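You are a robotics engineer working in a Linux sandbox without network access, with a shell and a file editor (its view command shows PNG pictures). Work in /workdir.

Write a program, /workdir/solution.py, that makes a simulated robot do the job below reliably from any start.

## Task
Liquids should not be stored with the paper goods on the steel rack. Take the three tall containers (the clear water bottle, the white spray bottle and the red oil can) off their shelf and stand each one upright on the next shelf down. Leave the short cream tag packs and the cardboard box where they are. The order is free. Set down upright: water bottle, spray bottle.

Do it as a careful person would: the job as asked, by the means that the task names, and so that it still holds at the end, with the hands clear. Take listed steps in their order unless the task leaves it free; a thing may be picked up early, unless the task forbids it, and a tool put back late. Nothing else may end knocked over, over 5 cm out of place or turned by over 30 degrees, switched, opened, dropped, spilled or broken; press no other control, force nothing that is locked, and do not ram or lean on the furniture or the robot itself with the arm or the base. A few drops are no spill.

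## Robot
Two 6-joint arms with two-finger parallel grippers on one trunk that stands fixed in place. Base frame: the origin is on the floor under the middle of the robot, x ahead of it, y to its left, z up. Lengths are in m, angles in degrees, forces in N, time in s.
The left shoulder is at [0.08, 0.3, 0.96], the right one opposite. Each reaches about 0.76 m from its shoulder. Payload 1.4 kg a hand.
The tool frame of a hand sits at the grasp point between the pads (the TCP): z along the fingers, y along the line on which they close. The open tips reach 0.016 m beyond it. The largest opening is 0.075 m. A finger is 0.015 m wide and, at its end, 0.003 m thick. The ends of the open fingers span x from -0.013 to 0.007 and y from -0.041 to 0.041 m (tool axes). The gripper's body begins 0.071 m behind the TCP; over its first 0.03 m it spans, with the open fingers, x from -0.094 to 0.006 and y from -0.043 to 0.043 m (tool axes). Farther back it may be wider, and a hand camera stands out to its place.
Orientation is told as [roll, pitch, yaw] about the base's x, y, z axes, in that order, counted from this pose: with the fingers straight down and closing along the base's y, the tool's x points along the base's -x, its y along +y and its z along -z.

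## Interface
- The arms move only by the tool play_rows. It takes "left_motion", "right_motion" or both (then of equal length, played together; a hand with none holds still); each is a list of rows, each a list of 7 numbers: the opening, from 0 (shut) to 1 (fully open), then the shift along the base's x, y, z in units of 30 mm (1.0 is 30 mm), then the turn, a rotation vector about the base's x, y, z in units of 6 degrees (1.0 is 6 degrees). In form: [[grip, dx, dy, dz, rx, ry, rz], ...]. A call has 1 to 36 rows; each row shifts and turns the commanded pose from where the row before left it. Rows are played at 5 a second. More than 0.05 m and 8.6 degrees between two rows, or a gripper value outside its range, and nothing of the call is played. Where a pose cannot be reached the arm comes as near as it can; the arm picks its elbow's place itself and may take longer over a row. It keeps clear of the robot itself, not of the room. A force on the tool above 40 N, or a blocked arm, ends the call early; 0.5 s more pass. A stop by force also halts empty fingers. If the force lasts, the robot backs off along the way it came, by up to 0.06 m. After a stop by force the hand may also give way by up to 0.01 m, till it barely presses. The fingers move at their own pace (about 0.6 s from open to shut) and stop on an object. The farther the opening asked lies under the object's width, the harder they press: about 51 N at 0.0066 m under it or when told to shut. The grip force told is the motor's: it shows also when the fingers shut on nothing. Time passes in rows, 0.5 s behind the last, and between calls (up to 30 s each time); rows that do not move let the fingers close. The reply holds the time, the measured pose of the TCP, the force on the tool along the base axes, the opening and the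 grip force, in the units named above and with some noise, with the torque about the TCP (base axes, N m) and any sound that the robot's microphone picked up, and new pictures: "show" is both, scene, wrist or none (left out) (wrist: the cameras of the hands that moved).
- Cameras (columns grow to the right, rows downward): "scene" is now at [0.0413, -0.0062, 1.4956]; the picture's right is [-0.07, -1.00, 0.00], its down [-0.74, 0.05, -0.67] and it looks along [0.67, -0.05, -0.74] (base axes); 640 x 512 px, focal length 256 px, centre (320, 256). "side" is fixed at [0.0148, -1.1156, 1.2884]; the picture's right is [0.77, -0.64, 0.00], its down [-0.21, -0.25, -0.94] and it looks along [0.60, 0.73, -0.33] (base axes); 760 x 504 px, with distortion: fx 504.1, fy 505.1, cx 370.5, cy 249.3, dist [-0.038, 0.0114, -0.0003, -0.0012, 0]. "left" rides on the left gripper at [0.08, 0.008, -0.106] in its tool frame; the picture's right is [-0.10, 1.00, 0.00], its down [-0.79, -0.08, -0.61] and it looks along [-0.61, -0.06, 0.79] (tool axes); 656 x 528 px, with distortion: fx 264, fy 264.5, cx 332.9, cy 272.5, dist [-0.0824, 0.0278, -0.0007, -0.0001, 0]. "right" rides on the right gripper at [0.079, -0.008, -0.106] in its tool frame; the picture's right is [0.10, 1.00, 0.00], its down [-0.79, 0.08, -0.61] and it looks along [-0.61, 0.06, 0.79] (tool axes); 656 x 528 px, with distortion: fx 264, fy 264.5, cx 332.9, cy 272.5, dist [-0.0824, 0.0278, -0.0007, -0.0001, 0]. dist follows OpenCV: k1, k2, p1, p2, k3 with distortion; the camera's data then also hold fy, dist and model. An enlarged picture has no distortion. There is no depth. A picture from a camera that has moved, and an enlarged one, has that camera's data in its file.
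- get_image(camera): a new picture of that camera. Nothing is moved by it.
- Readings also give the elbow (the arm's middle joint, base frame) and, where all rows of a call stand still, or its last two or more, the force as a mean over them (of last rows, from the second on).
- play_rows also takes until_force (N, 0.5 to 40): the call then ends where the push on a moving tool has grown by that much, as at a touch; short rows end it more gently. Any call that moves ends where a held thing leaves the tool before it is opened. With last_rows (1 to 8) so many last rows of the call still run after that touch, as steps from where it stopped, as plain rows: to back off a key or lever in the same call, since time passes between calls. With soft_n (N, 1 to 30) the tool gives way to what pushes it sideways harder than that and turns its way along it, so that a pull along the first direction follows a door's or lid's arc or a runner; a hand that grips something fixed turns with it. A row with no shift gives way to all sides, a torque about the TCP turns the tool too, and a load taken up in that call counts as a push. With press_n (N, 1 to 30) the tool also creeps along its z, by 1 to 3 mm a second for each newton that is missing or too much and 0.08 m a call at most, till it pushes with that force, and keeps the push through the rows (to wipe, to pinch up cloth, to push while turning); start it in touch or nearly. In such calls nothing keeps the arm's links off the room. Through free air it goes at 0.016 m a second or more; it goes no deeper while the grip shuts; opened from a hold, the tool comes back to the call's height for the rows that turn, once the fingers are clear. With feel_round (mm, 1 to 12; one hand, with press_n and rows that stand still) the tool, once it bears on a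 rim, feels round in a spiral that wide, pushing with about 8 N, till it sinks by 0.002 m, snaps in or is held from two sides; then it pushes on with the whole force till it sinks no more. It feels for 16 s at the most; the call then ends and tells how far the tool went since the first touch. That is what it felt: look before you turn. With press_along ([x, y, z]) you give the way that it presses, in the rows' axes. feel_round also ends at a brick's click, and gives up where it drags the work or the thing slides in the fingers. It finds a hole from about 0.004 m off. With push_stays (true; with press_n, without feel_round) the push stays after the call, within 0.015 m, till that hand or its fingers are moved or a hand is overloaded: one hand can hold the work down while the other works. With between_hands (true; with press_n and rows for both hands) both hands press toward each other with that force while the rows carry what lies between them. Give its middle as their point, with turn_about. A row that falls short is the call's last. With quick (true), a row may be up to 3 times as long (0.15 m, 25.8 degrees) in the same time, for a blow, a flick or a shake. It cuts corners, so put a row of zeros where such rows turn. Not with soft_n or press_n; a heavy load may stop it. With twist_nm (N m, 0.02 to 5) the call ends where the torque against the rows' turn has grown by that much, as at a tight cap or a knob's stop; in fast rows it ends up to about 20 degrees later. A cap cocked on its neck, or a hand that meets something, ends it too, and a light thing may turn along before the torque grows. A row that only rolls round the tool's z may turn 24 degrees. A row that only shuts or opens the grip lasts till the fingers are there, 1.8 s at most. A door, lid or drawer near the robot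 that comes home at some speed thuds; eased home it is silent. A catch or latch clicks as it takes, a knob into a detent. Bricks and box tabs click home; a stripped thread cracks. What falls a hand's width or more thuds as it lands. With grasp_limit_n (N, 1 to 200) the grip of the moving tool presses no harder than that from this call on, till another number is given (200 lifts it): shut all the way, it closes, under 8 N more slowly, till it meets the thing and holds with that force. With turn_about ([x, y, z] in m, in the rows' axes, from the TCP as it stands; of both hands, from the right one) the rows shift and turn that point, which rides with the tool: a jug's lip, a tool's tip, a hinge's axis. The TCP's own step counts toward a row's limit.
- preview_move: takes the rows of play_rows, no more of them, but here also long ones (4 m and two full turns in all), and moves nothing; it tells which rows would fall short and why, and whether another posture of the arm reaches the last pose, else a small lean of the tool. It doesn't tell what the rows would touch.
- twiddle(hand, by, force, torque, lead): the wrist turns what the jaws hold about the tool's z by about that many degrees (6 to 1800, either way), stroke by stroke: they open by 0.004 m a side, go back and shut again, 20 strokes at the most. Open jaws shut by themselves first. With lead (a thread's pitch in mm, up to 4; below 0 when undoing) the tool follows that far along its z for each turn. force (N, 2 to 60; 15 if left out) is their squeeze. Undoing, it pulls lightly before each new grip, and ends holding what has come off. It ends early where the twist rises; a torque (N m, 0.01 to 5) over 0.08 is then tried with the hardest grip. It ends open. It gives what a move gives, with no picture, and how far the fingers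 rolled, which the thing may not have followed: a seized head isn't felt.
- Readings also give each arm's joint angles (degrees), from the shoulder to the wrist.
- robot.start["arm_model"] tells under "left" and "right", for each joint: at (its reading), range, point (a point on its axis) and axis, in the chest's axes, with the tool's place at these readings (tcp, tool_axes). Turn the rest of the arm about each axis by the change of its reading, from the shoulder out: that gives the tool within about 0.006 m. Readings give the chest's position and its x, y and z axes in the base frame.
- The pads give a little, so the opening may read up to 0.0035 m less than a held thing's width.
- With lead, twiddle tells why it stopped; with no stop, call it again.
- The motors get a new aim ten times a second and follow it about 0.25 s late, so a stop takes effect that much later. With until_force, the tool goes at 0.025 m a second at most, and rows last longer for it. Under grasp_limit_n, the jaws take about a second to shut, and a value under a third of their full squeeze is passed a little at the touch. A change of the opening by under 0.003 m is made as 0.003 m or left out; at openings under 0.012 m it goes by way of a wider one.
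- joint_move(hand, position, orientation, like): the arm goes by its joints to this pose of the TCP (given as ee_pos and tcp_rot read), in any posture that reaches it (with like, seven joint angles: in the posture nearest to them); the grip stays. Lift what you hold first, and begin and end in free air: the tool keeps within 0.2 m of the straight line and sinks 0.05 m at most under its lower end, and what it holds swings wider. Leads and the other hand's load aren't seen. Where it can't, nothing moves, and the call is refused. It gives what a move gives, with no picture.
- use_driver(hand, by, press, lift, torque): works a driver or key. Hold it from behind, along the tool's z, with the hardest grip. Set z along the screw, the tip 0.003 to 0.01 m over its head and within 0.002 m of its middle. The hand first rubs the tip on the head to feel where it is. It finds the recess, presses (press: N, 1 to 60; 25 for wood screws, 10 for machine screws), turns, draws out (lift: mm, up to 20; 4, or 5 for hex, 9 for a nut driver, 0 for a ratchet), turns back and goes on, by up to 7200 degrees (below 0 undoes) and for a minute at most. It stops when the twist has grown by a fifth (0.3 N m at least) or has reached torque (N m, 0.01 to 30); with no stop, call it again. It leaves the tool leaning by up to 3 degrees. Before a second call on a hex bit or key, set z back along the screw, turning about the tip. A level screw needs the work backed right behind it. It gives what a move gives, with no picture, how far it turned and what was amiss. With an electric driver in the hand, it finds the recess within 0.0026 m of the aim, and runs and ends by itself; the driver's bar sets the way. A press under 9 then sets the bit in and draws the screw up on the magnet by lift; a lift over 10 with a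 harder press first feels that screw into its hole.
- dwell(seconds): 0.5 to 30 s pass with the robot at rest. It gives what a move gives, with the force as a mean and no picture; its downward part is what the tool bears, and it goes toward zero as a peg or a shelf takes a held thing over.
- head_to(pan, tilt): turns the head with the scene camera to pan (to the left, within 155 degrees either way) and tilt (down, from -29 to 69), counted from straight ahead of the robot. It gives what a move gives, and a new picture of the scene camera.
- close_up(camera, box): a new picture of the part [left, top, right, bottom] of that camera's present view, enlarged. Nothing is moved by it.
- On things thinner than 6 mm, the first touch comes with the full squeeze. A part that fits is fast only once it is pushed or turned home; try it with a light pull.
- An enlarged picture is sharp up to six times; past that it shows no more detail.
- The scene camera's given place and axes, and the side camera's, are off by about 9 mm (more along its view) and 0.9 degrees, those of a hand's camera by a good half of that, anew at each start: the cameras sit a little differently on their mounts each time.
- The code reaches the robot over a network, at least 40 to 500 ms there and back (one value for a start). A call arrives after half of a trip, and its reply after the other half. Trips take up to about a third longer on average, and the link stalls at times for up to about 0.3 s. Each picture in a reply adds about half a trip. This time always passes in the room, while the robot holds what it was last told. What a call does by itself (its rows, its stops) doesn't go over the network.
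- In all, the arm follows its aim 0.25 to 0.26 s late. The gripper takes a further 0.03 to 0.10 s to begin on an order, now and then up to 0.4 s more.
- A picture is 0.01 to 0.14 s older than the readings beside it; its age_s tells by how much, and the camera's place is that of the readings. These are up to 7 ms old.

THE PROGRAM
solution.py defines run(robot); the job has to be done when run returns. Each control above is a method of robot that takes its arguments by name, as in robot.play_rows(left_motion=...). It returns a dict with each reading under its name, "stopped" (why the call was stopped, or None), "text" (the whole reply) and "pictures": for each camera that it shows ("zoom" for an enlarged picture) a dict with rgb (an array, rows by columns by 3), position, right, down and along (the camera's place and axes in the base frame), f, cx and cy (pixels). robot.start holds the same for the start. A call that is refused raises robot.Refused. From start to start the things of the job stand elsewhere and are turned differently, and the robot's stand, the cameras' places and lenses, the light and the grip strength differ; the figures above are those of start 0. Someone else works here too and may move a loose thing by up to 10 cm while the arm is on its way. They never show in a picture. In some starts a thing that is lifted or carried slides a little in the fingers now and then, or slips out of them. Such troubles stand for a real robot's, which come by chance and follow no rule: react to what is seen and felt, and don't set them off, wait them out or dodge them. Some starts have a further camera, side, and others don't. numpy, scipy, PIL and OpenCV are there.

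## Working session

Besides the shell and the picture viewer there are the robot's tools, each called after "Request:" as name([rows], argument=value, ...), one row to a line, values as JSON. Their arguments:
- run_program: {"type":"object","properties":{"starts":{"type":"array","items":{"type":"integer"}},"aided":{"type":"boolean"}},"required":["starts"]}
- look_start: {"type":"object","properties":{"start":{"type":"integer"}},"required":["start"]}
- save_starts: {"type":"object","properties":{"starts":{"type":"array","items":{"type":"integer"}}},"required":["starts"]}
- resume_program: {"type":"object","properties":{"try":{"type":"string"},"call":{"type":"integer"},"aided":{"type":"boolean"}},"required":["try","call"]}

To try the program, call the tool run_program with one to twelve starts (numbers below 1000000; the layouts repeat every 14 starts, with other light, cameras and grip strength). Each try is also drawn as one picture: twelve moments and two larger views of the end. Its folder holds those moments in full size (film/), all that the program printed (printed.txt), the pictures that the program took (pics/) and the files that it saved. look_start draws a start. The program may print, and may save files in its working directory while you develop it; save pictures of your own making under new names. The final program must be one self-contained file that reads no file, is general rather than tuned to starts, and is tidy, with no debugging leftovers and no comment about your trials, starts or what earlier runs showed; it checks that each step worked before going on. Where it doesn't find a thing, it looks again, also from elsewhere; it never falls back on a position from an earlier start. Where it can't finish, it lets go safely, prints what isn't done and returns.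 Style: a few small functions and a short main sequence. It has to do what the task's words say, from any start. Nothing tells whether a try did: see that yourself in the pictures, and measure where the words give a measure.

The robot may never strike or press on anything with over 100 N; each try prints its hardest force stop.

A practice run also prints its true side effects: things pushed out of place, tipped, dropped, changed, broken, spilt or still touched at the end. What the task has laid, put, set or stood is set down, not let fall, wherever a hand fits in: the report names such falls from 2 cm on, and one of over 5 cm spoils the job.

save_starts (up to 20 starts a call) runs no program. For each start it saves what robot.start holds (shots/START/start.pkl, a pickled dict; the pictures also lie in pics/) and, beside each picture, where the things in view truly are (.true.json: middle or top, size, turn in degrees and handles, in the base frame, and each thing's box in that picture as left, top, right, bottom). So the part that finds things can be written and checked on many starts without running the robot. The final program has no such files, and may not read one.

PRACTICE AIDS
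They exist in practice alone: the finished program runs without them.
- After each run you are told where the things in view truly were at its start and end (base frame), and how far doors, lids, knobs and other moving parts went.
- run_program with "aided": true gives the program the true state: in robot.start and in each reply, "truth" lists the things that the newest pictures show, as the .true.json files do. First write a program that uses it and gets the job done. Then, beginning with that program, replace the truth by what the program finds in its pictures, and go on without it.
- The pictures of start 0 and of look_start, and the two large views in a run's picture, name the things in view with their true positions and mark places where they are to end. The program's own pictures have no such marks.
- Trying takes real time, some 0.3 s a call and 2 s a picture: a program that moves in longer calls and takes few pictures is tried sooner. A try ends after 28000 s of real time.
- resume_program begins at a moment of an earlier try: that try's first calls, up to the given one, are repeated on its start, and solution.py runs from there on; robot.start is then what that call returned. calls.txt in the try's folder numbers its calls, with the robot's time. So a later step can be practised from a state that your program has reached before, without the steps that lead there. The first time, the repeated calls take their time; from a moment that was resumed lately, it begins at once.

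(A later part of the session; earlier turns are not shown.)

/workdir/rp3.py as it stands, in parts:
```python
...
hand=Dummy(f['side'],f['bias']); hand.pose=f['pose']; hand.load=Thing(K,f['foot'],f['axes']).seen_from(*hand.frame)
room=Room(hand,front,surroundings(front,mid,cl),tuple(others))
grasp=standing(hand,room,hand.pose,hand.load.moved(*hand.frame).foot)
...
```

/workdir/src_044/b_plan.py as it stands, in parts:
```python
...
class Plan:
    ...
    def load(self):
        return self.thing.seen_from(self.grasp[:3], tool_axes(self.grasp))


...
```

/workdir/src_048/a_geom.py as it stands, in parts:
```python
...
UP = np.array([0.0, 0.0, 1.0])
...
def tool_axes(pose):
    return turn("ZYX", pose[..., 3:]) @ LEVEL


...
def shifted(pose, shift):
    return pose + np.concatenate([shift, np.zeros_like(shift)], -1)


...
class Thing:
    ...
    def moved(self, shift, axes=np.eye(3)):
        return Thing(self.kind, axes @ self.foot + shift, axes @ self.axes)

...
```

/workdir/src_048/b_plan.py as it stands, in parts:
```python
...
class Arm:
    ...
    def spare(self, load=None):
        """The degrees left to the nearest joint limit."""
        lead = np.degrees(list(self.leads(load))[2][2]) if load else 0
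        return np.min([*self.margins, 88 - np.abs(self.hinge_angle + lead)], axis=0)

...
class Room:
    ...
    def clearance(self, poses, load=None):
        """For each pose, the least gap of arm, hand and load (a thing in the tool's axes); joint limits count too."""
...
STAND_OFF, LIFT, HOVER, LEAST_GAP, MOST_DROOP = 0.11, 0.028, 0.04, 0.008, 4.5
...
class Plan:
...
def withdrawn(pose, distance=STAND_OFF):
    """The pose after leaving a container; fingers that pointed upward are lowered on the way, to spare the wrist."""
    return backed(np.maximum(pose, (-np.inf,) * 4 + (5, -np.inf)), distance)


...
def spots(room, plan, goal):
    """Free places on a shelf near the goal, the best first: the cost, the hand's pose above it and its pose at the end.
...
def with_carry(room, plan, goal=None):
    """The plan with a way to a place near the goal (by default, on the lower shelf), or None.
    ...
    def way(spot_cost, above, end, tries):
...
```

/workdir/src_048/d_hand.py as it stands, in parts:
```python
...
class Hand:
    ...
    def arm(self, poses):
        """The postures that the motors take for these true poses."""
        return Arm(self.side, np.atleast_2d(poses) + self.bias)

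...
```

```bash
cd /workdir && cat src/d_hand.py src/e_job.py; cat rp3.py
```

```text
# ---------------------------------------------------------------- the head and the hands

SLOW, EASY, BRISK, FASTEST = 0.011, 0.02, 0.032, 0.046     # metres a row; a degree counts as 5.5 mm
ASTRAY = 0.07                                               # a hand this far from its aim hasn't got there
SEEN = 0.4                                                  # the least score of a fit that is believed


class Head:
    """The head camera, set right by the rack's level shelves. `rack` is None if it finds no rack."""

    def __init__(self, robot):
        self.robot, self.mount, self.rack = robot, AS_TOLD, None
        for view in map(self.look, (0, -15, 15, -30, 30)):
            seen, score = find_rack(view)
            if score > 0.52:
                self.rack = Thing(seen.kind, (view.position - (view.position - seen.foot) @ seen.axes) * (1, 1, 0))
                self.mount = view.mount(seen, self.rack)
                break

    def look(self, pan):
        self.wide = View(self.robot.head_to(pan=pan, tilt=46)["pictures"]["scene"], self.mount)
        return self.wide

    def zoom(self, point):
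        """An enlarged view round a point."""
        size = np.array(self.wide.rgb.shape[1::-1])
        half = size * self.wide.focal / 1700
        middle = np.clip(self.wide.project(point)[0], half, size - half)
        box = np.r_[middle - half, middle + half].round().astype(int).tolist()
        return View(self.robot.close_up(camera="scene", box=box)["pictures"]["zoom"], self.mount)


class Hand:
    """An arm that is led so as to come to rest at `aim` while it bears `share` of its `load`.

    `bias` is how far its readings lie off, as its camera has found against the things that the head saw.
    """

    def __init__(self, robot, side):
        self.robot, self.side, self.opening, self.stopped = robot, side, FULL_OPEN, False
        self.load, self.share, self.bias, self.mount = None, 0.0, np.zeros(6), AS_TOLD
        self.read(robot.start)
        self.aim, self.picture = self.pose, robot.start["pictures"].get(side)
        view, known = self.view(), self.part(fingers(self.width))
        seen, score = fit(view, known, (0.005, 0.005, 0.005, 0.5, 0.5, 0.5), [self.part(PALM_IN_VIEW)], view.position)
        if score > SEEN:
            self.mount = view.mount(seen, known)

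    def read(self, reply):
        self.told = np.array(reply[f"{self.side}_ee_pos"]), turn("xyz", reply[f"{self.side}_tcp_rot"]) * (-1, 1, -1)
        self.pose = tool_pose(*self.told) - self.bias
        if self.pose[4] > 80:       # pointing down, yaw and roll are one turn
            self.pose[[3, 5]] = wrapped(self.pose[3] - self.pose[5]), 0
        self.width, self.picture = reply[f"{self.side}_width"], None

    def come_to_rest(self):
        """A stretched arm swings on for a moment after its move."""
        for _ in range(4):
            before = self.pose
            self.read(self.robot.dwell(seconds=0.5))
            if span(self.pose - before) < 0.004:
                return

    @property
    def frame(self):
        return self.pose[:3], tool_axes(self.pose)

    @property
    def holding(self):
        return self.opening == 0 and self.width > 0.0025

    def arm(self, poses):
        """The postures that the motors take for these true poses."""
        return Arm(self.side, np.atleast_2d(poses) + self.bias)

    def correct(self, pose):
        """Take it that the hand truly rests at that pose."""
        self.bias = self.bias + self.pose - pose
        self.aim = self.pose = pose

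    def part(self, pieces):
        return Thing(Shape(pieces), *self.frame)

    def whole(self):
        """The hand, and cubes round the arm, as they hide things from the head."""
        (centres,), radii = Arm(self.side, self.pose[None]).balls()
        cubes = centres[:, None] + radii[:, None, None] * np.array(list(product((-1, 1), repeat=3)))
        return [self.part(fingers(self.width) + PALM), Thing(Shape([("black", cube) for cube in cubes]), np.zeros(3))]

    def view(self):
        self.picture = self.picture or self.robot.get_image(camera=self.side)["pictures"][self.side]
        view = View(self.picture, self.mount)
        camera = Thing(None, view.position, view.axes).seen_from(*self.told).moved(*self.frame)
        view.position, view.axes = camera.foot, camera.axes
        return view

    def sight(self, guesses, spread, others=()):
        """The best fit of a thing in the hand camera's picture."""
        view, others = self.view(), [self.part(fingers(self.width) + PALM_IN_VIEW), *others]
        return best(fit(view, guess, spread, others) for guess in guesses)

    def steps(self, path):
        """Shifts and turns of the command between rows of (pose, share)."""
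        places, turns = self.arm(path[:, :6]).aims(self.load, path[:, 6])
        return np.c_[np.diff(places, axis=0), (turns[1:] * turns[:-1].inv()).as_rotvec(degrees=True)]

    def play(self, steps):
        rows = np.c_[np.full(len(steps), self.opening / FULL_OPEN), steps[:, :3] / 0.03, steps[:, 3:] / 6]
        try:
            reply = self.robot.play_rows(**{f"{self.side}_motion": rows.tolist()}, show="none")
            self.read(reply)
            cut_short = bool(reply["stopped"]) or "out of reach" in reply["text"]
        except self.robot.Refused:
            cut_short = True
        self.come_to_rest()
        self.stopped = cut_short or span(self.pose - self.aim) > ASTRAY
        if self.stopped:
            self.aim, self.share = self.pose, self.share if self.holding else 0.0
        return not self.stopped

    def move(self, corners, paces, shares=None):
        """Go through the corners, each with its pace and share of the load. False if the arm was stopped."""
        corners = np.atleast_2d(corners)
        shares = np.broadcast_to(self.share if shares is None else shares, len(corners))
        knots = np.c_[np.vstack([self.aim, corners]), np.r_[self.share, shares]]
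        path = np.vstack([knots[0], *(np.linspace(a, b, 41)[1:] for a, b in zip(knots, knots[1:]))])
        paces = np.repeat(np.broadcast_to(paces, len(corners)), 40)
        time = np.r_[0, np.cumsum(span(self.steps(path) * np.repeat((1, 1.4), 3)) / paces + 1e-6)]
        count = np.ceil(time[-1])
        if self.load:       # a loaded arm droops so far that it counts as blocked wherever a call ends
            count = max(min(count, 34), np.ceil(time[-1] * paces.max() / FASTEST))
        ticks = np.convolve(np.pad(np.linspace(0, time[-1], int(count) + 1), 2, "edge"), (0.25, 0.5, 0.25), "valid")
        path = np.array([np.interp(ticks, time, column) for column in path.T]).T
        for first in range(0, len(path) - 1, 36):
            part = path[first:first + 37]
            self.aim, self.share = part[-1, :6], part[:, 6].max()
            if not self.play(self.steps(part)):
                return False
            self.share = part[-1, 6]
        return True

    def set_opening(self, opening, rows=3):
        self.opening = min(opening, FULL_OPEN)
        self.play(np.zeros((rows, 6)))

    def travel(self, room, goal):
        """Take the empty hand to the goal by a clear way."""
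        self.aim = self.pose
        way = free_way(room, self.aim, goal)
        return way is not None and self.move(way[1:], BRISK)


# ---------------------------------------------------------------- taking stock

def on_upper_shelf(head, kinds):
    """The containers of these kinds that the head sees standing on the upper shelf."""
    wide = head.look(0)
    rough = [search(wide, kind, head.rack, UPPER, ()) for kind in kinds]
    rough = [thing for thing, score in sorted(rough, key=lambda found: -found[1]) if score > 0.6 * SEEN]
    found = []
    for index, guess in enumerate(rough):
        thing, score = settle(head.zoom(guess.centre), guess, found + rough[index + 1:], 5)
        apart = all(np.linalg.norm(thing.foot - other.foot) > 0.05 for other in found)
        if score > 1.2 * SEEN and thing.foot[0] > head.rack.foot[0] and apart:
            found.append(thing)
    return found


def has_moved(head, hand, thing, things):
    """Whether the head has enough of a container's place in view, past the arm, and no longer sees it there."""
    view, others = head.zoom(thing.centre), hand.whole() + [other for other in things if other is not thing]
    in_view = len(outline(view, thing, others)[0]) / len(outline(view, thing)[0])
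    seen, score = fit(view, thing, (0.012, 0.012, 1e-4, 0.01, 0.01, 2), others, count=2)
    return in_view > 0.15 and (score < 0.85 * SEEN or np.linalg.norm(seen.foot - thing.foot) > 0.012)


def look_over(hand, room, rack, level, kinds):
    """The containers of these kinds that the hand's camera finds standing on a shelf, from a place in front of it."""
    sign, (height, pitch) = SIDE[hand.side], {UPPER: (1.17, 30), LOWER: (0.93, 62)}[level]
    hand.travel(room, np.array([0.32, 0.2 * sign, height, -20 * sign, pitch, 0]))
    view, others = hand.view(), [hand.part(fingers(hand.width) + PALM_IN_VIEW)]
    seen, _ = fit(view, rack, (0.012, 0.012, 0.012, 3, 3, 3), others, view.position)
    view.remount(view.mount(seen, rack))
    hand.travel(room, rest_pose(hand.side))
    others += [thing for thing in room.things if thing.kind not in kinds]
    return [thing for thing, score in (search(view, kind, rack, level, others) for kind in kinds) if score > SEEN]


def survey(head, hands, placed):
    """All the containers that are found standing, and the room of each arm. The hands look for what the head misses."""
    def missing():
        return [kind for kind in KINDS if all(thing.kind is not kind for thing in things)]

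    def rooms():
        fixed = surroundings(*head.rack.foot[:2], np.vstack([clutter(head.wide, head.rack, level, things) for level in (UPPER, LOWER)]))
        return {side: Room(hand, head.rack.foot[0], fixed, tuple(things)) for side, hand in hands.items()}

    things = list(placed)
    things += on_upper_shelf(head, missing())
    for level, side in product((LOWER, UPPER), SIDE):
        if missing():
            things += look_over(hands[side], rooms()[side], head.rack, level, missing())
    return things, rooms()


# ---------------------------------------------------------------- moving one container

PRESS = 0.006       # how far a container is aimed below the shelf that is to bear it
LAG = 0.012         # how far the joints' friction keeps a rising hand below its aim
MOST_SLIDE = 0.012  # how far a container may slide in the fingers and still go its planned way
MOST_SWING = 6      # and how far it may swing in them


def realign(hand, room, plan, spread, gain):
    """Correct the hand by how its camera sees the container, its turn with that gain. False if it isn't in its place."""
    known, place = plan.thing, plan.grip.place
    seen, score = hand.sight([known], (spread,) * 3 + (3.5,) * 3, room.things)
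    error, twist = seen.at(place) - known.at(place), Rotation.from_matrix(known.axes @ seen.axes.T)
    if score < SEEN or np.hypot(*error[:2]) > 2.5 * spread or np.degrees(twist.magnitude()) > 15:
        return False
    untwist = (twist**gain).as_matrix()
    hand.correct(tool_pose(known.at(place) + untwist @ (hand.pose[:3] - seen.at(place)), untwist @ tool_axes(hand.pose)))
    return True


def close_in(hand, room, plan):
    """Lead the open fingers from the stand-off round the container.

    The joints' friction spoils short moves, so a miss is put right by drawing back and coming in again.
    """
    spread, gain = 0.018, 0.7
    for start, end in ((STAND_OFF - 0.015, 0.05), (0.045, 0), (0.035, 0), (0.035, 0), (0.035, 0)):
        if not realign(hand, room, plan, spread, gain) or hand.arm(plan.grasp).spare()[0] < 1:
            return False
        if np.all(np.abs((hand.pose - plan.grasp)[:3] @ turn("z", plan.grasp[3])) < (0.006, 0.005, plan.grip.slack)):
            return True
        if not hand.move([backed(plan.grasp, start), backed(plan.grasp, end)], SLOW):
            return False
        spread, gain = 0.007, 0.7 if end else 0
    return realign(hand, room, plan, spread, gain) and np.linalg.norm((hand.pose - plan.grasp)[:3]) < 0.009


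def watch_load(hand):
    """Find the load again in the hand camera; it may have slid or swung in the fingers."""
    guess = hand.load.moved(*hand.frame)
    seen, score = hand.sight([guess], (0.006, 0.004, 0.012, 3, 3, 2))
    if score < 1.5 * SEEN:
        slid = [guess.moved(-slide * guess.axes[:, 2]) for slide in (0.01, 0.04, 0.07)]
        seen, score = best([(seen, score), hand.sight(slid, (0.015, 0.015, 0.015, 8, 8, 5))])
    if score > SEEN:
        hand.load = seen.seen_from(*hand.frame)
    return hand.load.moved(*hand.frame)


def standing(hand, room, pose, foot):
    """The hand pose, turned little from `pose`, that stands the load on that foot as upright as there is room for."""
    tilt = Rotation.align_vectors(UP, tool_axes(pose) @ hand.load.axes[:, 2])[0].as_rotvec(degrees=True)
    lean = np.linalg.norm(tilt) + 1e-9
    for angle in np.linspace(np.clip(lean - 2, 0, 12), 0, 4):
        axes = Rotation.from_rotvec(tilt * angle / lean, degrees=True).as_matrix() @ tool_axes(pose)
        upright = tool_pose(foot - axes @ hand.load.foot, axes)
        if hand.arm(upright).spare(hand.load)[0] > 4 and room.clearance(upright[None])[0] > LEAST_GAP:
            break
    return upright


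def on_shelf(thing, behind, tolerance):
    """Whether a held thing's foot is that near to a shelf's top, and behind that x."""
    return thing.foot[0] > behind and min(abs(thing.foot[2] - level) for level in (UPPER, LOWER)) < tolerance


def lift_out(hand, room, plan):
    """Take the load to the way's halt. False unless it then hangs there free and as it was gripped."""
    gripped, way = hand.load, shifted(plan.way[1:5], LAG * UP)
    hand.move(way, [EASY, SLOW, EASY, BRISK], 1.0)
    sunk = on_shelf(watch_load(hand), room.front - 0.03, 0.012) and hand.stopped
    slide = np.linalg.norm(hand.load.at(-gripped.foot @ gripped.axes))
    swing = hand.load.seen_from(gripped.foot, gripped.axes).lean
    return hand.holding and not sunk and slide < MOST_SLIDE and swing < MOST_SWING and span(hand.pose - way[-1]) < ASTRAY


def carry(hand, room, plan):
    """Take the load from the halt to the way's end, allowing for how it now lies, and lower it there."""
    way = plan.way[5:].copy()
    change = standing(hand, room, way[-1], way[-1, :3] + tool_axes(way[-1]) @ plan.load.foot) - way[-1]
    way[:, 2] += change[2]
    way[1:, 3:] += change[3:]
    way[-2:, 2] -= PRESS
    hand.move(way, [BRISK, BRISK, EASY, SLOW, EASY], [1, 1, 1, 1, 0])


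def stand_up(hand, room):
    """If the load is over a shelf, lower and right it until the shelf bears it, and take the push off it."""
    for tries_left in (3, 2, 1, 0):
        thing = watch_load(hand)
        if hand.stopped and on_shelf(thing, room.front - 0.03, 0.012):
            hand.share = 0.0
        if not (hand.holding and on_shelf(thing, room.front + 0.04, 0.05)):
            break
        borne = hand.share == 0 and hand.pose[2] > hand.aim[2] - 0.003 and on_shelf(thing, room.front, 0.028)
        if borne and thing.lean < (0.4 if tries_left else 0.8) * thing.kind.tipping:
            hand.move(np.r_[hand.pose[:3], hand.aim[3:]], SLOW)
            return True
        if tries_left:
            hand.move(standing(hand, room, hand.pose, thing.foot - PRESS * UP), SLOW, 0.0)
    return False


def deliver(hand, room, plan):
    """Set the gripped container down on the lower shelf, or else back on the upper one. False if neither works.

    The way is planned anew whenever the container has slid or swung in the fingers or the arm has been stopped.
    """
    back = np.array([room.front + 0.09, plan.thing.foot[1], UPPER])
    for first, second in [(None, back)] * 2 + [(back, None)] * 3:
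        if lift_out(hand, room, plan):
            carry(hand, room, plan)
        if stand_up(hand, room):
            return True
        if not hand.holding:
            break
        grasp = standing(hand, room, hand.pose, hand.load.moved(*hand.frame).foot)
        held = replace(plan, grasp=grasp, load=hand.load)
        if not (plan := with_carry(room, held, first) or with_carry(room, held, second)):
            break
    return False


def let_go(hand, room, plan):
    """Open the fingers and draw them off the container, keeping it between them. Returns it as last seen, or None."""
    thing = hand.load.moved(*hand.frame)
    hand.load, hand.share = None, 0.0
    hand.set_opening(hand.width + 0.008)
    hand.set_opening(plan.grip.opening)
    held = hand.pose
    away = withdrawn(held, STAND_OFF if room.clearance(withdrawn(held)[None])[0] > 0 else 0.07)
    for stage in ([backed(held, 0.015), backed(held, 0.05)], [away], []):
        seen, score = hand.sight([thing, thing.turned(thing.yaw)], (0.008, 0.008, 0.008, 3, 3, 4), room.things)
        thing, hand.aim = seen if score > SEEN else thing, hand.pose
        aside = np.clip((thing.at(plan.grip.place) - held[:3]) @ tool_axes(held), -0.025, 0.025) * (1, 1, 0)
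        if stage:
            hand.move([shifted(pose, tool_axes(held) @ aside) for pose in stage], SLOW)
    return thing if score > SEEN and thing.lean < 15 else None


def transfer(head, hand, room, plan):
    """Move one container. Returns it as it is then seen to stand on the lower shelf, or None."""
    others = room.without(plan.thing.kind)
    hand.opening = plan.grip.opening
    if not hand.travel(room, backed(plan.grasp, STAND_OFF)):
        return None
    if any(has_moved(head, hand, other, room.things) for other in room.things if other.is_up):
        return None
    arrived = close_in(hand, others, plan)
    final = arrived and with_carry(others, replace(plan, grasp=hand.pose, load=in_hand(plan.thing, plan.grip, hand.pose)))
    if not final:
        hand.move(backed(hand.aim, max(0, STAND_OFF - np.linalg.norm((hand.aim - plan.grasp)[:3]))), SLOW)
        return None
    hand.set_opening(0, 5)
    hand.load = in_hand(plan.thing, plan.grip, hand.pose)
    if plan.grip.widths[0] < hand.width < plan.grip.widths[1] and not deliver(hand, others, final):
        if not hand.holding:
            hand.load, hand.share, hand.aim = None, 0.0, hand.pose
            if hand.pose[0] > room.front - 0.03:
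                hand.move(withdrawn(hand.pose), SLOW)
        return None
    thing = let_go(hand, others, plan)
    return Thing(thing.kind, np.r_[thing.foot[:2], LOWER]).turned(thing.yaw) if thing and not thing.is_up else None


def run(robot):
    hands = {side: Hand(robot, side) for side in SIDE}
    for hand in hands.values():
        hand.move(rest_pose(hand.side), BRISK)
    head, placed, failed = Head(robot), [], []
    while head.rack and len(failed) < 8:
        things, rooms = survey(head, hands, placed if len(placed) < len(KINDS) else [])
        placed = [thing for thing in things if not thing.is_up and any(thing.kind is other.kind for other in placed)]
        if not (plan := best_plan(rooms, [thing for thing in things if thing not in placed], failed)):
            break
        hand, room = hands[plan.side], rooms[plan.side]
        if thing := transfer(head, hand, room, plan):
            placed.append(thing)
            room = replace(room, things=(*room.without(thing.kind).things, thing))
        else:
            failed.append((plan.side, plan.grip))
        if hand.holding or not hand.travel(room, rest_pose(hand.side)):
            break
    for kind in KINDS:
        done = any(thing.kind is kind for thing in placed)
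        print(f"{kind.name}: {'stands' if done else 'NOT DONE, is not seen standing'} on the lower shelf")
# rp3.py DIR CALL: the re-plan after that look, offline
from t2 import *
import pickle
d,n=sys.argv[1],int(sys.argv[2])
L=pickle.load(open('runs/%s/log.pkl'%d,'rb')); F=pickle.load(open('runs/%s/fits.pkl'%d,'rb'))
f=max([f for f in F if f['n']==n],key=lambda f:f['score']); K={k.name:k for k in KINDS}[f['kind']]
front,mid,things,cl=from_truth(L[0]['truth']); orig=[t for t in things if t.kind is K][0]
T={}
for e in L[:n+1]:
    for t in e.get('truth',[]): T[t['name']]=t
others=[Thing(k,np.r_[T[k.name]['centre'][:2],LOWER if T[k.name]['centre'][2]<.8 else UPPER]+off*heading(T[k.name]['yaw']),turn('z',T[k.name]['yaw'])) for k,off in ((WATER,0),(SPRAY,.004),(OIL,.025)) if k is not K]
hand=Dummy(f['side'],f['bias']); hand.pose=f['pose']; hand.load=Thing(K,f['foot'],f['axes']).seen_from(*hand.frame)
room=Room(hand,front,surroundings(front,mid,cl),tuple(others))
grasp=standing(hand,room,hand.pose,hand.load.moved(*hand.frame).foot)
held=Plan(0,f['side'],orig,K.grips[0],grasp,hand.load)
back=np.array([front+.09,orig.foot[1],UPPER]); down=np.array([front+.13,K.lane,LOWER])
if __name__=='__main__':
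  print('pose',hand.pose,'grasp',grasp,'clear',room.clearance(np.array([hand.pose,grasp,lifted(grasp)]),hand.load),'spare',hand.arm(np.array([hand.pose,grasp,lifted(grasp)])).spare(hand.load))
  for g in (down,back):
    S=spots(room,held,g); print(len(S),[(round(s[0],1),s[1]) for s in S[:3]])
    p=with_carry(room,held,g); print(p and (p.cost,p.way))
```

```bash
cd /workdir && export OMP_NUM_THREADS=1 && cat > rp4.py <<'E'
from rp3 import *
np.set_printoptions(precision=3,suppress=True,linewidth=150)
print('pose',hand.pose,'grasp',grasp,'load foot',hand.load.foot,'lean',hand.load.moved(*hand.frame).lean, 'front',front)
plan=held; load=plan.load
for goal in (down,back):
    x, y, yaw, tilt = np.array(list(product(np.arange(-0.03, 0.1, 0.03), np.arange(-0.36, 0.37, 0.03), range(-60, 61, 15), (0, 6)))).T
    feet = np.c_[goal[0] + x, y, 0 * x + goal[2]]
    ends, above = (np.c_[feet + rise * UP, yaw, 0 * x + plan.grasp[4] + lean, 0 * x + plan.grasp[5]] for rise, lean in ((0, 0), (HOVER, tilt)))
    ends, above = (shifted(poses, -tool_axes(poses) @ load.foot) for poses in (ends, above))
    a,b,c=room.clearance(ends), room.clearance(withdrawn(ends)), room.clearance(above, load)
    print(goal,[(v>LEAST_GAP).sum() for v in (a,b,c)],[v.max() for v in (a,b,c)], np.min([a,b,c],0).max(), np.minimum(a,c).max())
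    i=np.argmax(np.min([a,b,c],0)); print(ends[i],a[i],b[i],c[i], hand.arm(ends[i]).spare(), hand.arm(above[i]).spare(load))
E
python3 rp4.py 048_start243 98; grep -n "" runs/048_start243/dev.txt | tail -30 | cut -c1-220
```

```text
pose [  0.417  -0.098   1.101 -85.795  16.096   1.447] grasp [  0.423  -0.126   1.101 -86.194  25.314   0.321] load foot [ 0.161 -0.001  0.063] lean 11.278144840932594 front 0.495
[0.625 0.31  0.524] [np.int64(52), np.int64(278), np.int64(0)] [np.float64(0.01257933795452118), np.float64(0.05047771707177162), np.float64(-0.015999999567866324)] -0.015999999567866324 -0.015999999567866324
[ 0.605 -0.025  0.696 30.    25.314  0.321] -0.0038196593523025513 0.01877174647436064 -0.015999999567866324 [0.788] [3.212]
[0.585 0.084 0.948] [np.int64(176), np.int64(332), np.int64(0)] [np.float64(0.026435804814100267), np.float64(0.06453680992126465), np.float64(-0.0011382612586021412)] -0.0011382612586021412 -0.0011382612586021412
[  0.566   0.027   1.12  -15.     25.314   0.321] 0.026435804814100267 0.056435804814100266 -0.0011382612586021412 [20.491] [5.099]
22:PLAN spray bottle right (0, 0.188) [  0.601  -0.021   1.136 -15.78   -6.      0.   ] cost 2.5 end [ 0.654  0.03   0.    -6.   ] 8.4s
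23:  still 51 water bottle in view 0.41 sc 0.77 [  1   0  -0]
24:  still 52 spray bottle in view 0.75 sc 0.80 [  1  -0   0]
25:   52 realign  sc 0.85 d [ -5   3   0  -0  -1   0] lean 2 err [  0  -3   4   0  -0  -0] w54.1 T [  3   0   0] y1 t0
26:   55 realign  sc 0.84 d [  3  -2  -1  -0  -0   0] lean 0 err [ -2   3   1  -0  -0   0] w54.1 T [  7  -5  -1] y0 t0
27:   58 realign  sc 0.79 d [  3  -1  -2   0   1   0] lean 1 err [ -1   1   1  -0   0   0] w54.1 T [  3  -2  -1] y0 t0
28:  close_in True [ -3   2   3  -0   0   0] bias [  3  -0  -8   1   2  -0]
29:  replan 2.6 [0.611 0.031 0.754 0.    0.112]
30:   63 lift_out sc 0.67 d [ -0   1  -0   0   0   2] lean 1 err [  4   3  -8  -0   1   1] w29.9 T [ -2  -2  -0] y1 t1
31:   66 stand_up sc 0.76 d [  2   0  -4  -1  -1  -1] lean 2 err [ 11   3  12   0  -1   1] w29.2 T [  1   5  -0] y3 t3
32:   73 let_go   sc 0.77 d [  9  -1  -0   0   1  -3] lean 0 err [  4   1   1   0  -1   1] w54.4 T [ -2   1   2] y0 t0
33:   76 let_go   sc 0.87 d [ -3   1   2  -0   0   0] lean 0 err [ -2  -3 -14   0   2  -1] w54.4 T [ -5   2   4] y0 t0
34:   79 let_go   sc 0.87 d [ -0  -1   1   0   1  -1] lean 1 err [  1   1   3  -0  -1  -0] w54.4 T [ -7   2   5] y-0 t0
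35:  => [0.614 0.036 0.524]
36:  zoom water bottle 0.71 [0.677 0.084] -2 T [  8  -0   0] y0 t0
37:PLAN water bottle left (0, 0.102) [ 0.677  0.084  1.05  -1.699 18.     0.   ] cost 1.8 end [ 0.624  0.3   45.    18.   ] 3.8s
38:  still 87 water bottle in view 0.17 sc 0.72 [ -2   1   0]
39:   87 realign  sc 0.76 d [-14  -5  24  -2  -1  -1] lean 2 err [ -2   4   0  -0   0  -0] w75.1 T [ -5  -9  24] y0 t0
40:   90 realign  sc 0.71 d [  3   4  -1  -1  -1  -1] lean 1 err [  1  -4   5   0  -1  -0] w75.1 T [ 14   1  -1] y0 t0
41:   93 realign  sc 0.74 d [ -1  -0  -1   0  -1   1] lean 1 err [  0  -0   1  -0  -0  -0] w75.1 T [  9  -1  -1] y0 t0
42:  close_in True [  1   0   2  -0  -0  -0] bias [-12   0  20  -2  -1  -2]
43:  replan 1.7 [ 0.625  0.301  0.668 30.    17.865]
44:   98 lift_out sc 0.35 d [ -5  -3 -14   2   2  -0] lean 4 err [  3   3   1   1  -0   2] w26.2 T [ 11  -9  53] y0 t11
45:   98 lift_out sc 0.62 d [-14   1 -61  -0 -10   2] lean 11 err [  3   3   1   1  -0   2] w26.2 T [ 12 -31  -1] y0 t11
46:  lift_out False w26.2 foot [ 0.422 -0.114  0.929]
47:   98 stand_up sc 0.62 d [  0   0   0  -0   0   1] lean 11 err [  3   3   1   1  -0   2] w26.2 T [ 12 -31  -1] y0 t11
48:  stand_up False w26.2 [  3   3   1   1  -0   2]
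49:  replan None
50:  replan None
51:  => None
```

```bash
cd /workdir && export OMP_NUM_THREADS=1 && cat > rp5.py <<'E'
from rp3 import *
import time
np.set_printoptions(precision=3,suppress=True,linewidth=150)
for s in (1,.66,.5,.33,0,-.3):
    g=hand.pose+s*(grasp-hand.pose)
    h=replace(held,grasp=g)
    for goal in (down,back):
        t=time.time(); S=spots(room,h,goal); p=with_carry(room,h,goal)
        print(s,g[4].round(1),goal[2],len(S),p and (round(p.cost,1),p.way[-1]),round(time.time()-t,1))
E
python3 rp5.py 048_start243 98; cat runs/048_start244/dev.txt | cut -c1-200 | tail -32; grep -n "^14[5-9]\|^15[0-2]" runs/048_start244/calls.txt | cut -c1-250
```

```text
1 25.3 0.524 0 None 0.4
1 25.3 0.948 0 None 0.4
0.66 22.2 0.524 0 None 0.4
0.66 22.2 0.948 12 (np.float64(2.1), array([ 0.557,  0.059,  1.121,  0.   , 22.18 ,  0.704])) 1.5
0.5 20.7 0.524 0 None 0.4
0.5 20.7 0.948 20 (np.float64(1.1), array([ 0.552,  0.088,  1.121,  0.   , 20.705,  0.884])) 1.6
0.33 19.1 0.524 2 (np.float64(21.4), array([ 0.588, -0.062,  0.697,  0.   , 19.138,  1.076])) 1.7
0.33 19.1 0.948 32 (np.float64(0.7), array([ 0.548,  0.088,  1.121,  0.   , 19.138,  1.076])) 1.8
0 16.1 0.524 9 (np.float64(7.0), array([ 0.58 ,  0.202,  0.696, 15.   , 16.096,  1.447])) 2.0
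0 16.1 0.948 80 (np.float64(1.2), array([  0.538,   0.121,   1.12 , -15.   ,  16.096,   1.447])) 2.0
-0.3 13.3 0.524 18 (np.float64(4.1), array([ 0.576,  0.224,  0.695, 30.   , 13.33 ,  1.785])) 2.2
-0.3 13.3 0.948 130 (np.float64(1.0), array([  0.531,   0.099,   1.119, -30.   ,  13.33 ,   1.785])) 1.9
  103 realign  sc 0.69 d [  1  -2  -2   0  -0   2] lean 1 err [  1  -2   1  -1  -1   0] w75.0 T [  3   7  -2] y0 t0
  106 realign  sc 0.73 d [ -0  -0  -1   0  -1  -2] lean 1 err [ -0   1   1   0   0   0] w75.0 T [  3   8  -1] y0 t0
  close_in True [  0   1   2   0   0   0] bias [ -2 -14  13   1   1   2]
  replan 1.5 [ 0.616  0.3    0.668 30.    18.112]
  111 lift_out sc 0.63 d [ 10  -2  -3  -0  -3  -0] lean 4 err [  6  -1  -6   1   1  -0] w57.8 T [  6  -7  -8] y0 t4
  114 stand_up sc 0.69 d [  0  -0  -0   2   1   1] lean 1 err [  7  -3   5   0  -0  -1] w57.8 T [  9  17  -2] y0 t1
  121 let_go   sc 0.77 d [-11   5   1  -2  -0  -1] lean 2 err [  4  -1   1   0   0  -1] w74.9 T [  2  10   0] y0 t0
  124 let_go   sc 0.79 d [ -2  -1   2  -0   1   3] lean 2 err [ -6   1 -16   0   2   2] w74.9 T [ -1   7   2] y0 t0
  127 let_go   sc 0.79 d [  0  -1   2  -0   0   0] lean 2 err [  1   0   1  -0  -0  -0] w74.9 T [  0   5   4] y0 t0
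  => [0.626 0.292 0.524]
  zoom spray bottle 0.64 [0.559 0.116] 147 T [ -5   5   0] y-1 t0
PLAN spray bottle left (0.01, 0.085) [  0.55    0.122   1.033 -33.305  14.      0.   ] cost 2.6 end [ 0.577  0.057 15.    14.   ] 7.3s
  still 135 spray bottle in view 1.00 sc 0.64 [ -0  -0   0]
  135 realign  sc 0.77 d [  1   8  -2  -0  -0   0] lean 0 err [ -1   1   1   0   0  -0] w74.9 T [  0  11  -2] y-1 t0
  138 realign  sc 0.78 d [ -1  -0  -1  -0  -1   2] lean 1 err [ -2   2  -1  -0   0   0] w74.9 T [ -5   4  -1] y0 t0
  141 realign  sc 0.73 d [ -0   1  -2  -0  -1  -0] lean 1 err [  0  -0   2  -0  -0   0] w74.9 T [ -4   5  -2] y-1 t0
  close_in True [  0  -1   4  -0  -0   0] bias [  2  -8   7   2   0   2]
  replan 1.3 [ 0.578  0.057  0.653 15.    13.981]
  146 lift_out sc 0.74 d [  1   0  -1  -0  -1   0] lean 2 err [  7  -2  -8   1   0  -1] w55.7 T [ -4   1  -4] y-1 t3
   !! 147 stopped in row 33 (left hand): the held thing left the tool; the commanded 
  149 stand_up sc 0.32 d [  2  -9  -2   2   4   1] lean 9 err [  0   0   0   0   0   0] w38.2 T [ 30  -5  67] y6 t0
  149 stand_up sc 0.47 d [ -4 -14 -49   2  -1  -3] lean 12 err [  0   0   0   0   0   0] w38.2 T [ 35 -10  11] y2 t0
  152 stand_up sc 0.48 d [ -1   0  -1   1   1  -0] lean 1 err [ -0  -0   5  -0  -0   0] w38.2 T [ 12   1   5] y1 t11
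  152 stand_up sc 0.46 d [ -3   1   8   1   2  -2] lean 1 err [ -0  -0   5  -0  -0   0] w38.2 T [  7   1   4] y-1 t11
  159 let_go   sc 0.53 d [ -6  -7  -1   3   3   3] lean 3 err [ -1  -1  -1   0   0   1] w75.0 T [ -3   4   5] y-0 t12
  162 let_go   sc 0.55 d [-23  22  -5  -8 -12   1] lean 11 err [ -2   7 -10   0   1   2] w75.0 T [ 23  -5   5] y1 t0
  165 let_go   sc 0.85 d [ -9  -1  -3   2   9  -2] lean 3 err [  1  -3   0  -0   0   0] w75.0 T [-10 -10  -0] y-2 t0
  => [0.59  0.017 0.524]
  look 174 0.5 water bottle 0.70 [0.624 0.293] -9 T [ -2   6   0] y0 t0
  look 174 0.5 spray bottle 0.57 [0.599 0.029] -156 T [ -1   2  -0] y5 t0
  look 174 0.5 oil can      0.65 [ 0.6   -0.216] 27 T [ -1   4  -0] y0 t0
PLAN None 0.0s
145:145 286.1 s dwell
146:146 286.2 s get_image
147:147 294.1 s play_rows
148:148 295.3 s dwell
149:149 295.4 s get_image
150:150 298.9 s play_rows
151:151 300.1 s dwell
152:152 300.2 s get_image
```

```bash
cd /workdir && ls runs/048_start244 runs/048_start244/film | head -40; cat runs/048_start244/printed.txt | tail; python3 - <<'E'
import pickle
L=pickle.load(open('runs/048_start244/log.pkl','rb'))
for n in range(143,168):
    e=L[n]
    t=[ (x['name'],[round(v,3) for v in x['centre']], x.get('tilt')) for x in e.get('truth',[]) if 'spray' in x['name']]
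    print(n,e.get('call',e.get('name')), t, (e.get('text') or '')[:400].replace('\n',' | ') if n in (147,150) else '')
print(L[147].keys())
E
```

```text
runs/048_start244:
calls.txt
dev.txt
film
film.png
fits.pkl
log.pkl
pics
printed.txt
solution.py

runs/048_start244/film:
00_0s.png
01_12s.png
02_38s.png
03_63s.png
04_83s.png
05_114s.png
06_137s.png
07_175s.png
08_202s.png
09_242s.png
10_294s.png
11_336s.png
water bottle: stands on the lower shelf
spray bottle: stands on the lower shelf
oil can: stands on the lower shelf
143 dwell [('spray bottle', [0.567, 0.109, 1.083], 0), ('spray bottle trigger', [0.598, 0.089, 1.173], None)] 
144 play_rows [('spray bottle', [0.397, 0.085, 1.122], 3), ('spray bottle trigger', [0.408, 0.054, 1.213], None)] 
145 dwell [('spray bottle', [0.397, 0.085, 1.122], 3), ('spray bottle trigger', [0.408, 0.054, 1.213], None)] 
146 get_image [('spray bottle', [0.397, 0.085, 1.122], 3), ('spray bottle trigger', [0.408, 0.054, 1.213], None)] 
147 play_rows [('spray bottle', [0.608, 0.03, 0.659], 0), ('spray bottle trigger', [0.644, 0.039, 0.749], None)] clock: 294.1 | left_ee_pos: [0.6114, 0.0303, 0.6881] | left_tcp_rot: [-52.9, -80.2, 71.8] | left_wrist_force: [3.8, -3.3, 0.6] | left_wrist_torque: [-0.2, 0.04, 0.02] | left_width: 0.0382 | left_gripper_force: 52.6 | left_joint angles: [38.4, 88.9, 0.0, 68.3, -56.5, 146.5, 16.8] | left_elbow: [0.282, 0.1228, 0.9651] | right_ee_pos: [0.3077, -0.3369, 1.0439] | right_tcp_rot: [5.8, -44.7, -7.4] | right_wrist_force: [-0.5
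148 dwell [('spray bottle', [0.608, 0.03, 0.659], 0), ('spray bottle trigger', [0.644, 0.039, 0.749], None)] 
149 get_image [('spray bottle', [0.608, 0.03, 0.659], 0), ('spray bottle trigger', [0.644, 0.039, 0.749], None)] 
150 play_rows [('spray bottle', [0.627, 0.02, 0.663], 11), ('spray bottle trigger', [0.678, 0.022, 0.747], None)] clock: 298.9 | left_ee_pos: [0.6359, 0.0187, 0.6906] | left_tcp_rot: [-2.1, -76.3, 21.9] | left_wrist_force: [-4.3, 3.5, 1.7] | left_wrist_torque: [-0.05, -0.26, 0.03] | left_width: 0.0382 | left_gripper_force: 52.0 | left_joint angles: [37.4, 89.2, 0.0, 54.1, -29.1, 144.7, 20.6] | left_elbow: [0.2851, 0.1269, 0.9639] | right_ee_pos: [0.3077, -0.3369, 1.0439] | right_tcp_rot: [5.8, -44.7, -7.4] | right_wrist_force: [0.
151 dwell [('spray bottle', [0.627, 0.02, 0.663], 11), ('spray bottle trigger', [0.678, 0.022, 0.747], None)] 
152 get_image [('spray bottle', [0.627, 0.02, 0.663], 11), ('spray bottle trigger', [0.678, 0.022, 0.747], None)] 
153 play_rows [('spray bottle', [0.628, 0.02, 0.663], 11), ('spray bottle trigger', [0.678, 0.022, 0.747], None)] 
154 dwell [('spray bottle', [0.628, 0.02, 0.663], 11), ('spray bottle trigger', [0.678, 0.022, 0.747], None)] 
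155 play_rows [('spray bottle', [0.628, 0.019, 0.663], 11), ('spray bottle trigger', [0.678, 0.022, 0.747], None)] 
156 dwell [('spray bottle', [0.628, 0.019, 0.663], 11), ('spray bottle trigger', [0.678, 0.022, 0.747], None)] 
157 play_rows [('spray bottle', [0.629, 0.014, 0.663], 12), ('spray bottle trigger', [0.68, 0.015, 0.746], None)] 
158 dwell [('spray bottle', [0.629, 0.013, 0.663], 12), ('spray bottle trigger', [0.68, 0.015, 0.746], None)] 
159 get_image [('spray bottle', [0.629, 0.013, 0.663], 12), ('spray bottle trigger', [0.68, 0.015, 0.746], None)] 
160 play_rows [('spray bottle', [0.604, 0.028, 0.659], 0), ('spray bottle trigger', [0.638, 0.04, 0.749], None)] 
161 dwell [('spray bottle', [0.604, 0.028, 0.659], 0), ('spray bottle trigger', [0.638, 0.04, 0.749], None)] 
162 get_image [('spray bottle', [0.604, 0.028, 0.659], 0), ('spray bottle trigger', [0.638, 0.04, 0.749], None)] 
163 play_rows [('spray bottle', [0.604, 0.028, 0.659], 0), ('spray bottle trigger', [0.638, 0.04, 0.749], None)] 
164 dwell [('spray bottle', [0.604, 0.028, 0.659], 0), ('spray bottle trigger', [0.638, 0.04, 0.749], None)] 
165 get_image [('spray bottle', [0.604, 0.028, 0.659], 0), ('spray bottle trigger', [0.638, 0.04, 0.749], None)] 
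166 play_rows [('spray bottle', [0.604, 0.028, 0.659], 0)] 
167 dwell [('spray bottle', [0.604, 0.028, 0.659], 0)] 
dict_keys(['n', 'call', 'tag', 'stopped', 'text', 'clock', 'left_ee_pos', 'left_tcp_rot', 'left_wrist_force', 'left_wrist_torque', 'left_width', 'left_gripper_force', 'left_joint angles', 'left_elbow', 'right_ee_pos', 'right_tcp_rot', 'right_wrist_force', 'right_wrist_torque', 'right_width', 'right_gripper_force', 'right_joint angles', 'right_elbow', "left joints allow a turn about the tool's z of", 'chest position', 'chest axes', 'head pan, tilt', 'stopped in row 33 (left hand)', 'truth', 'pics', 'args'])
```

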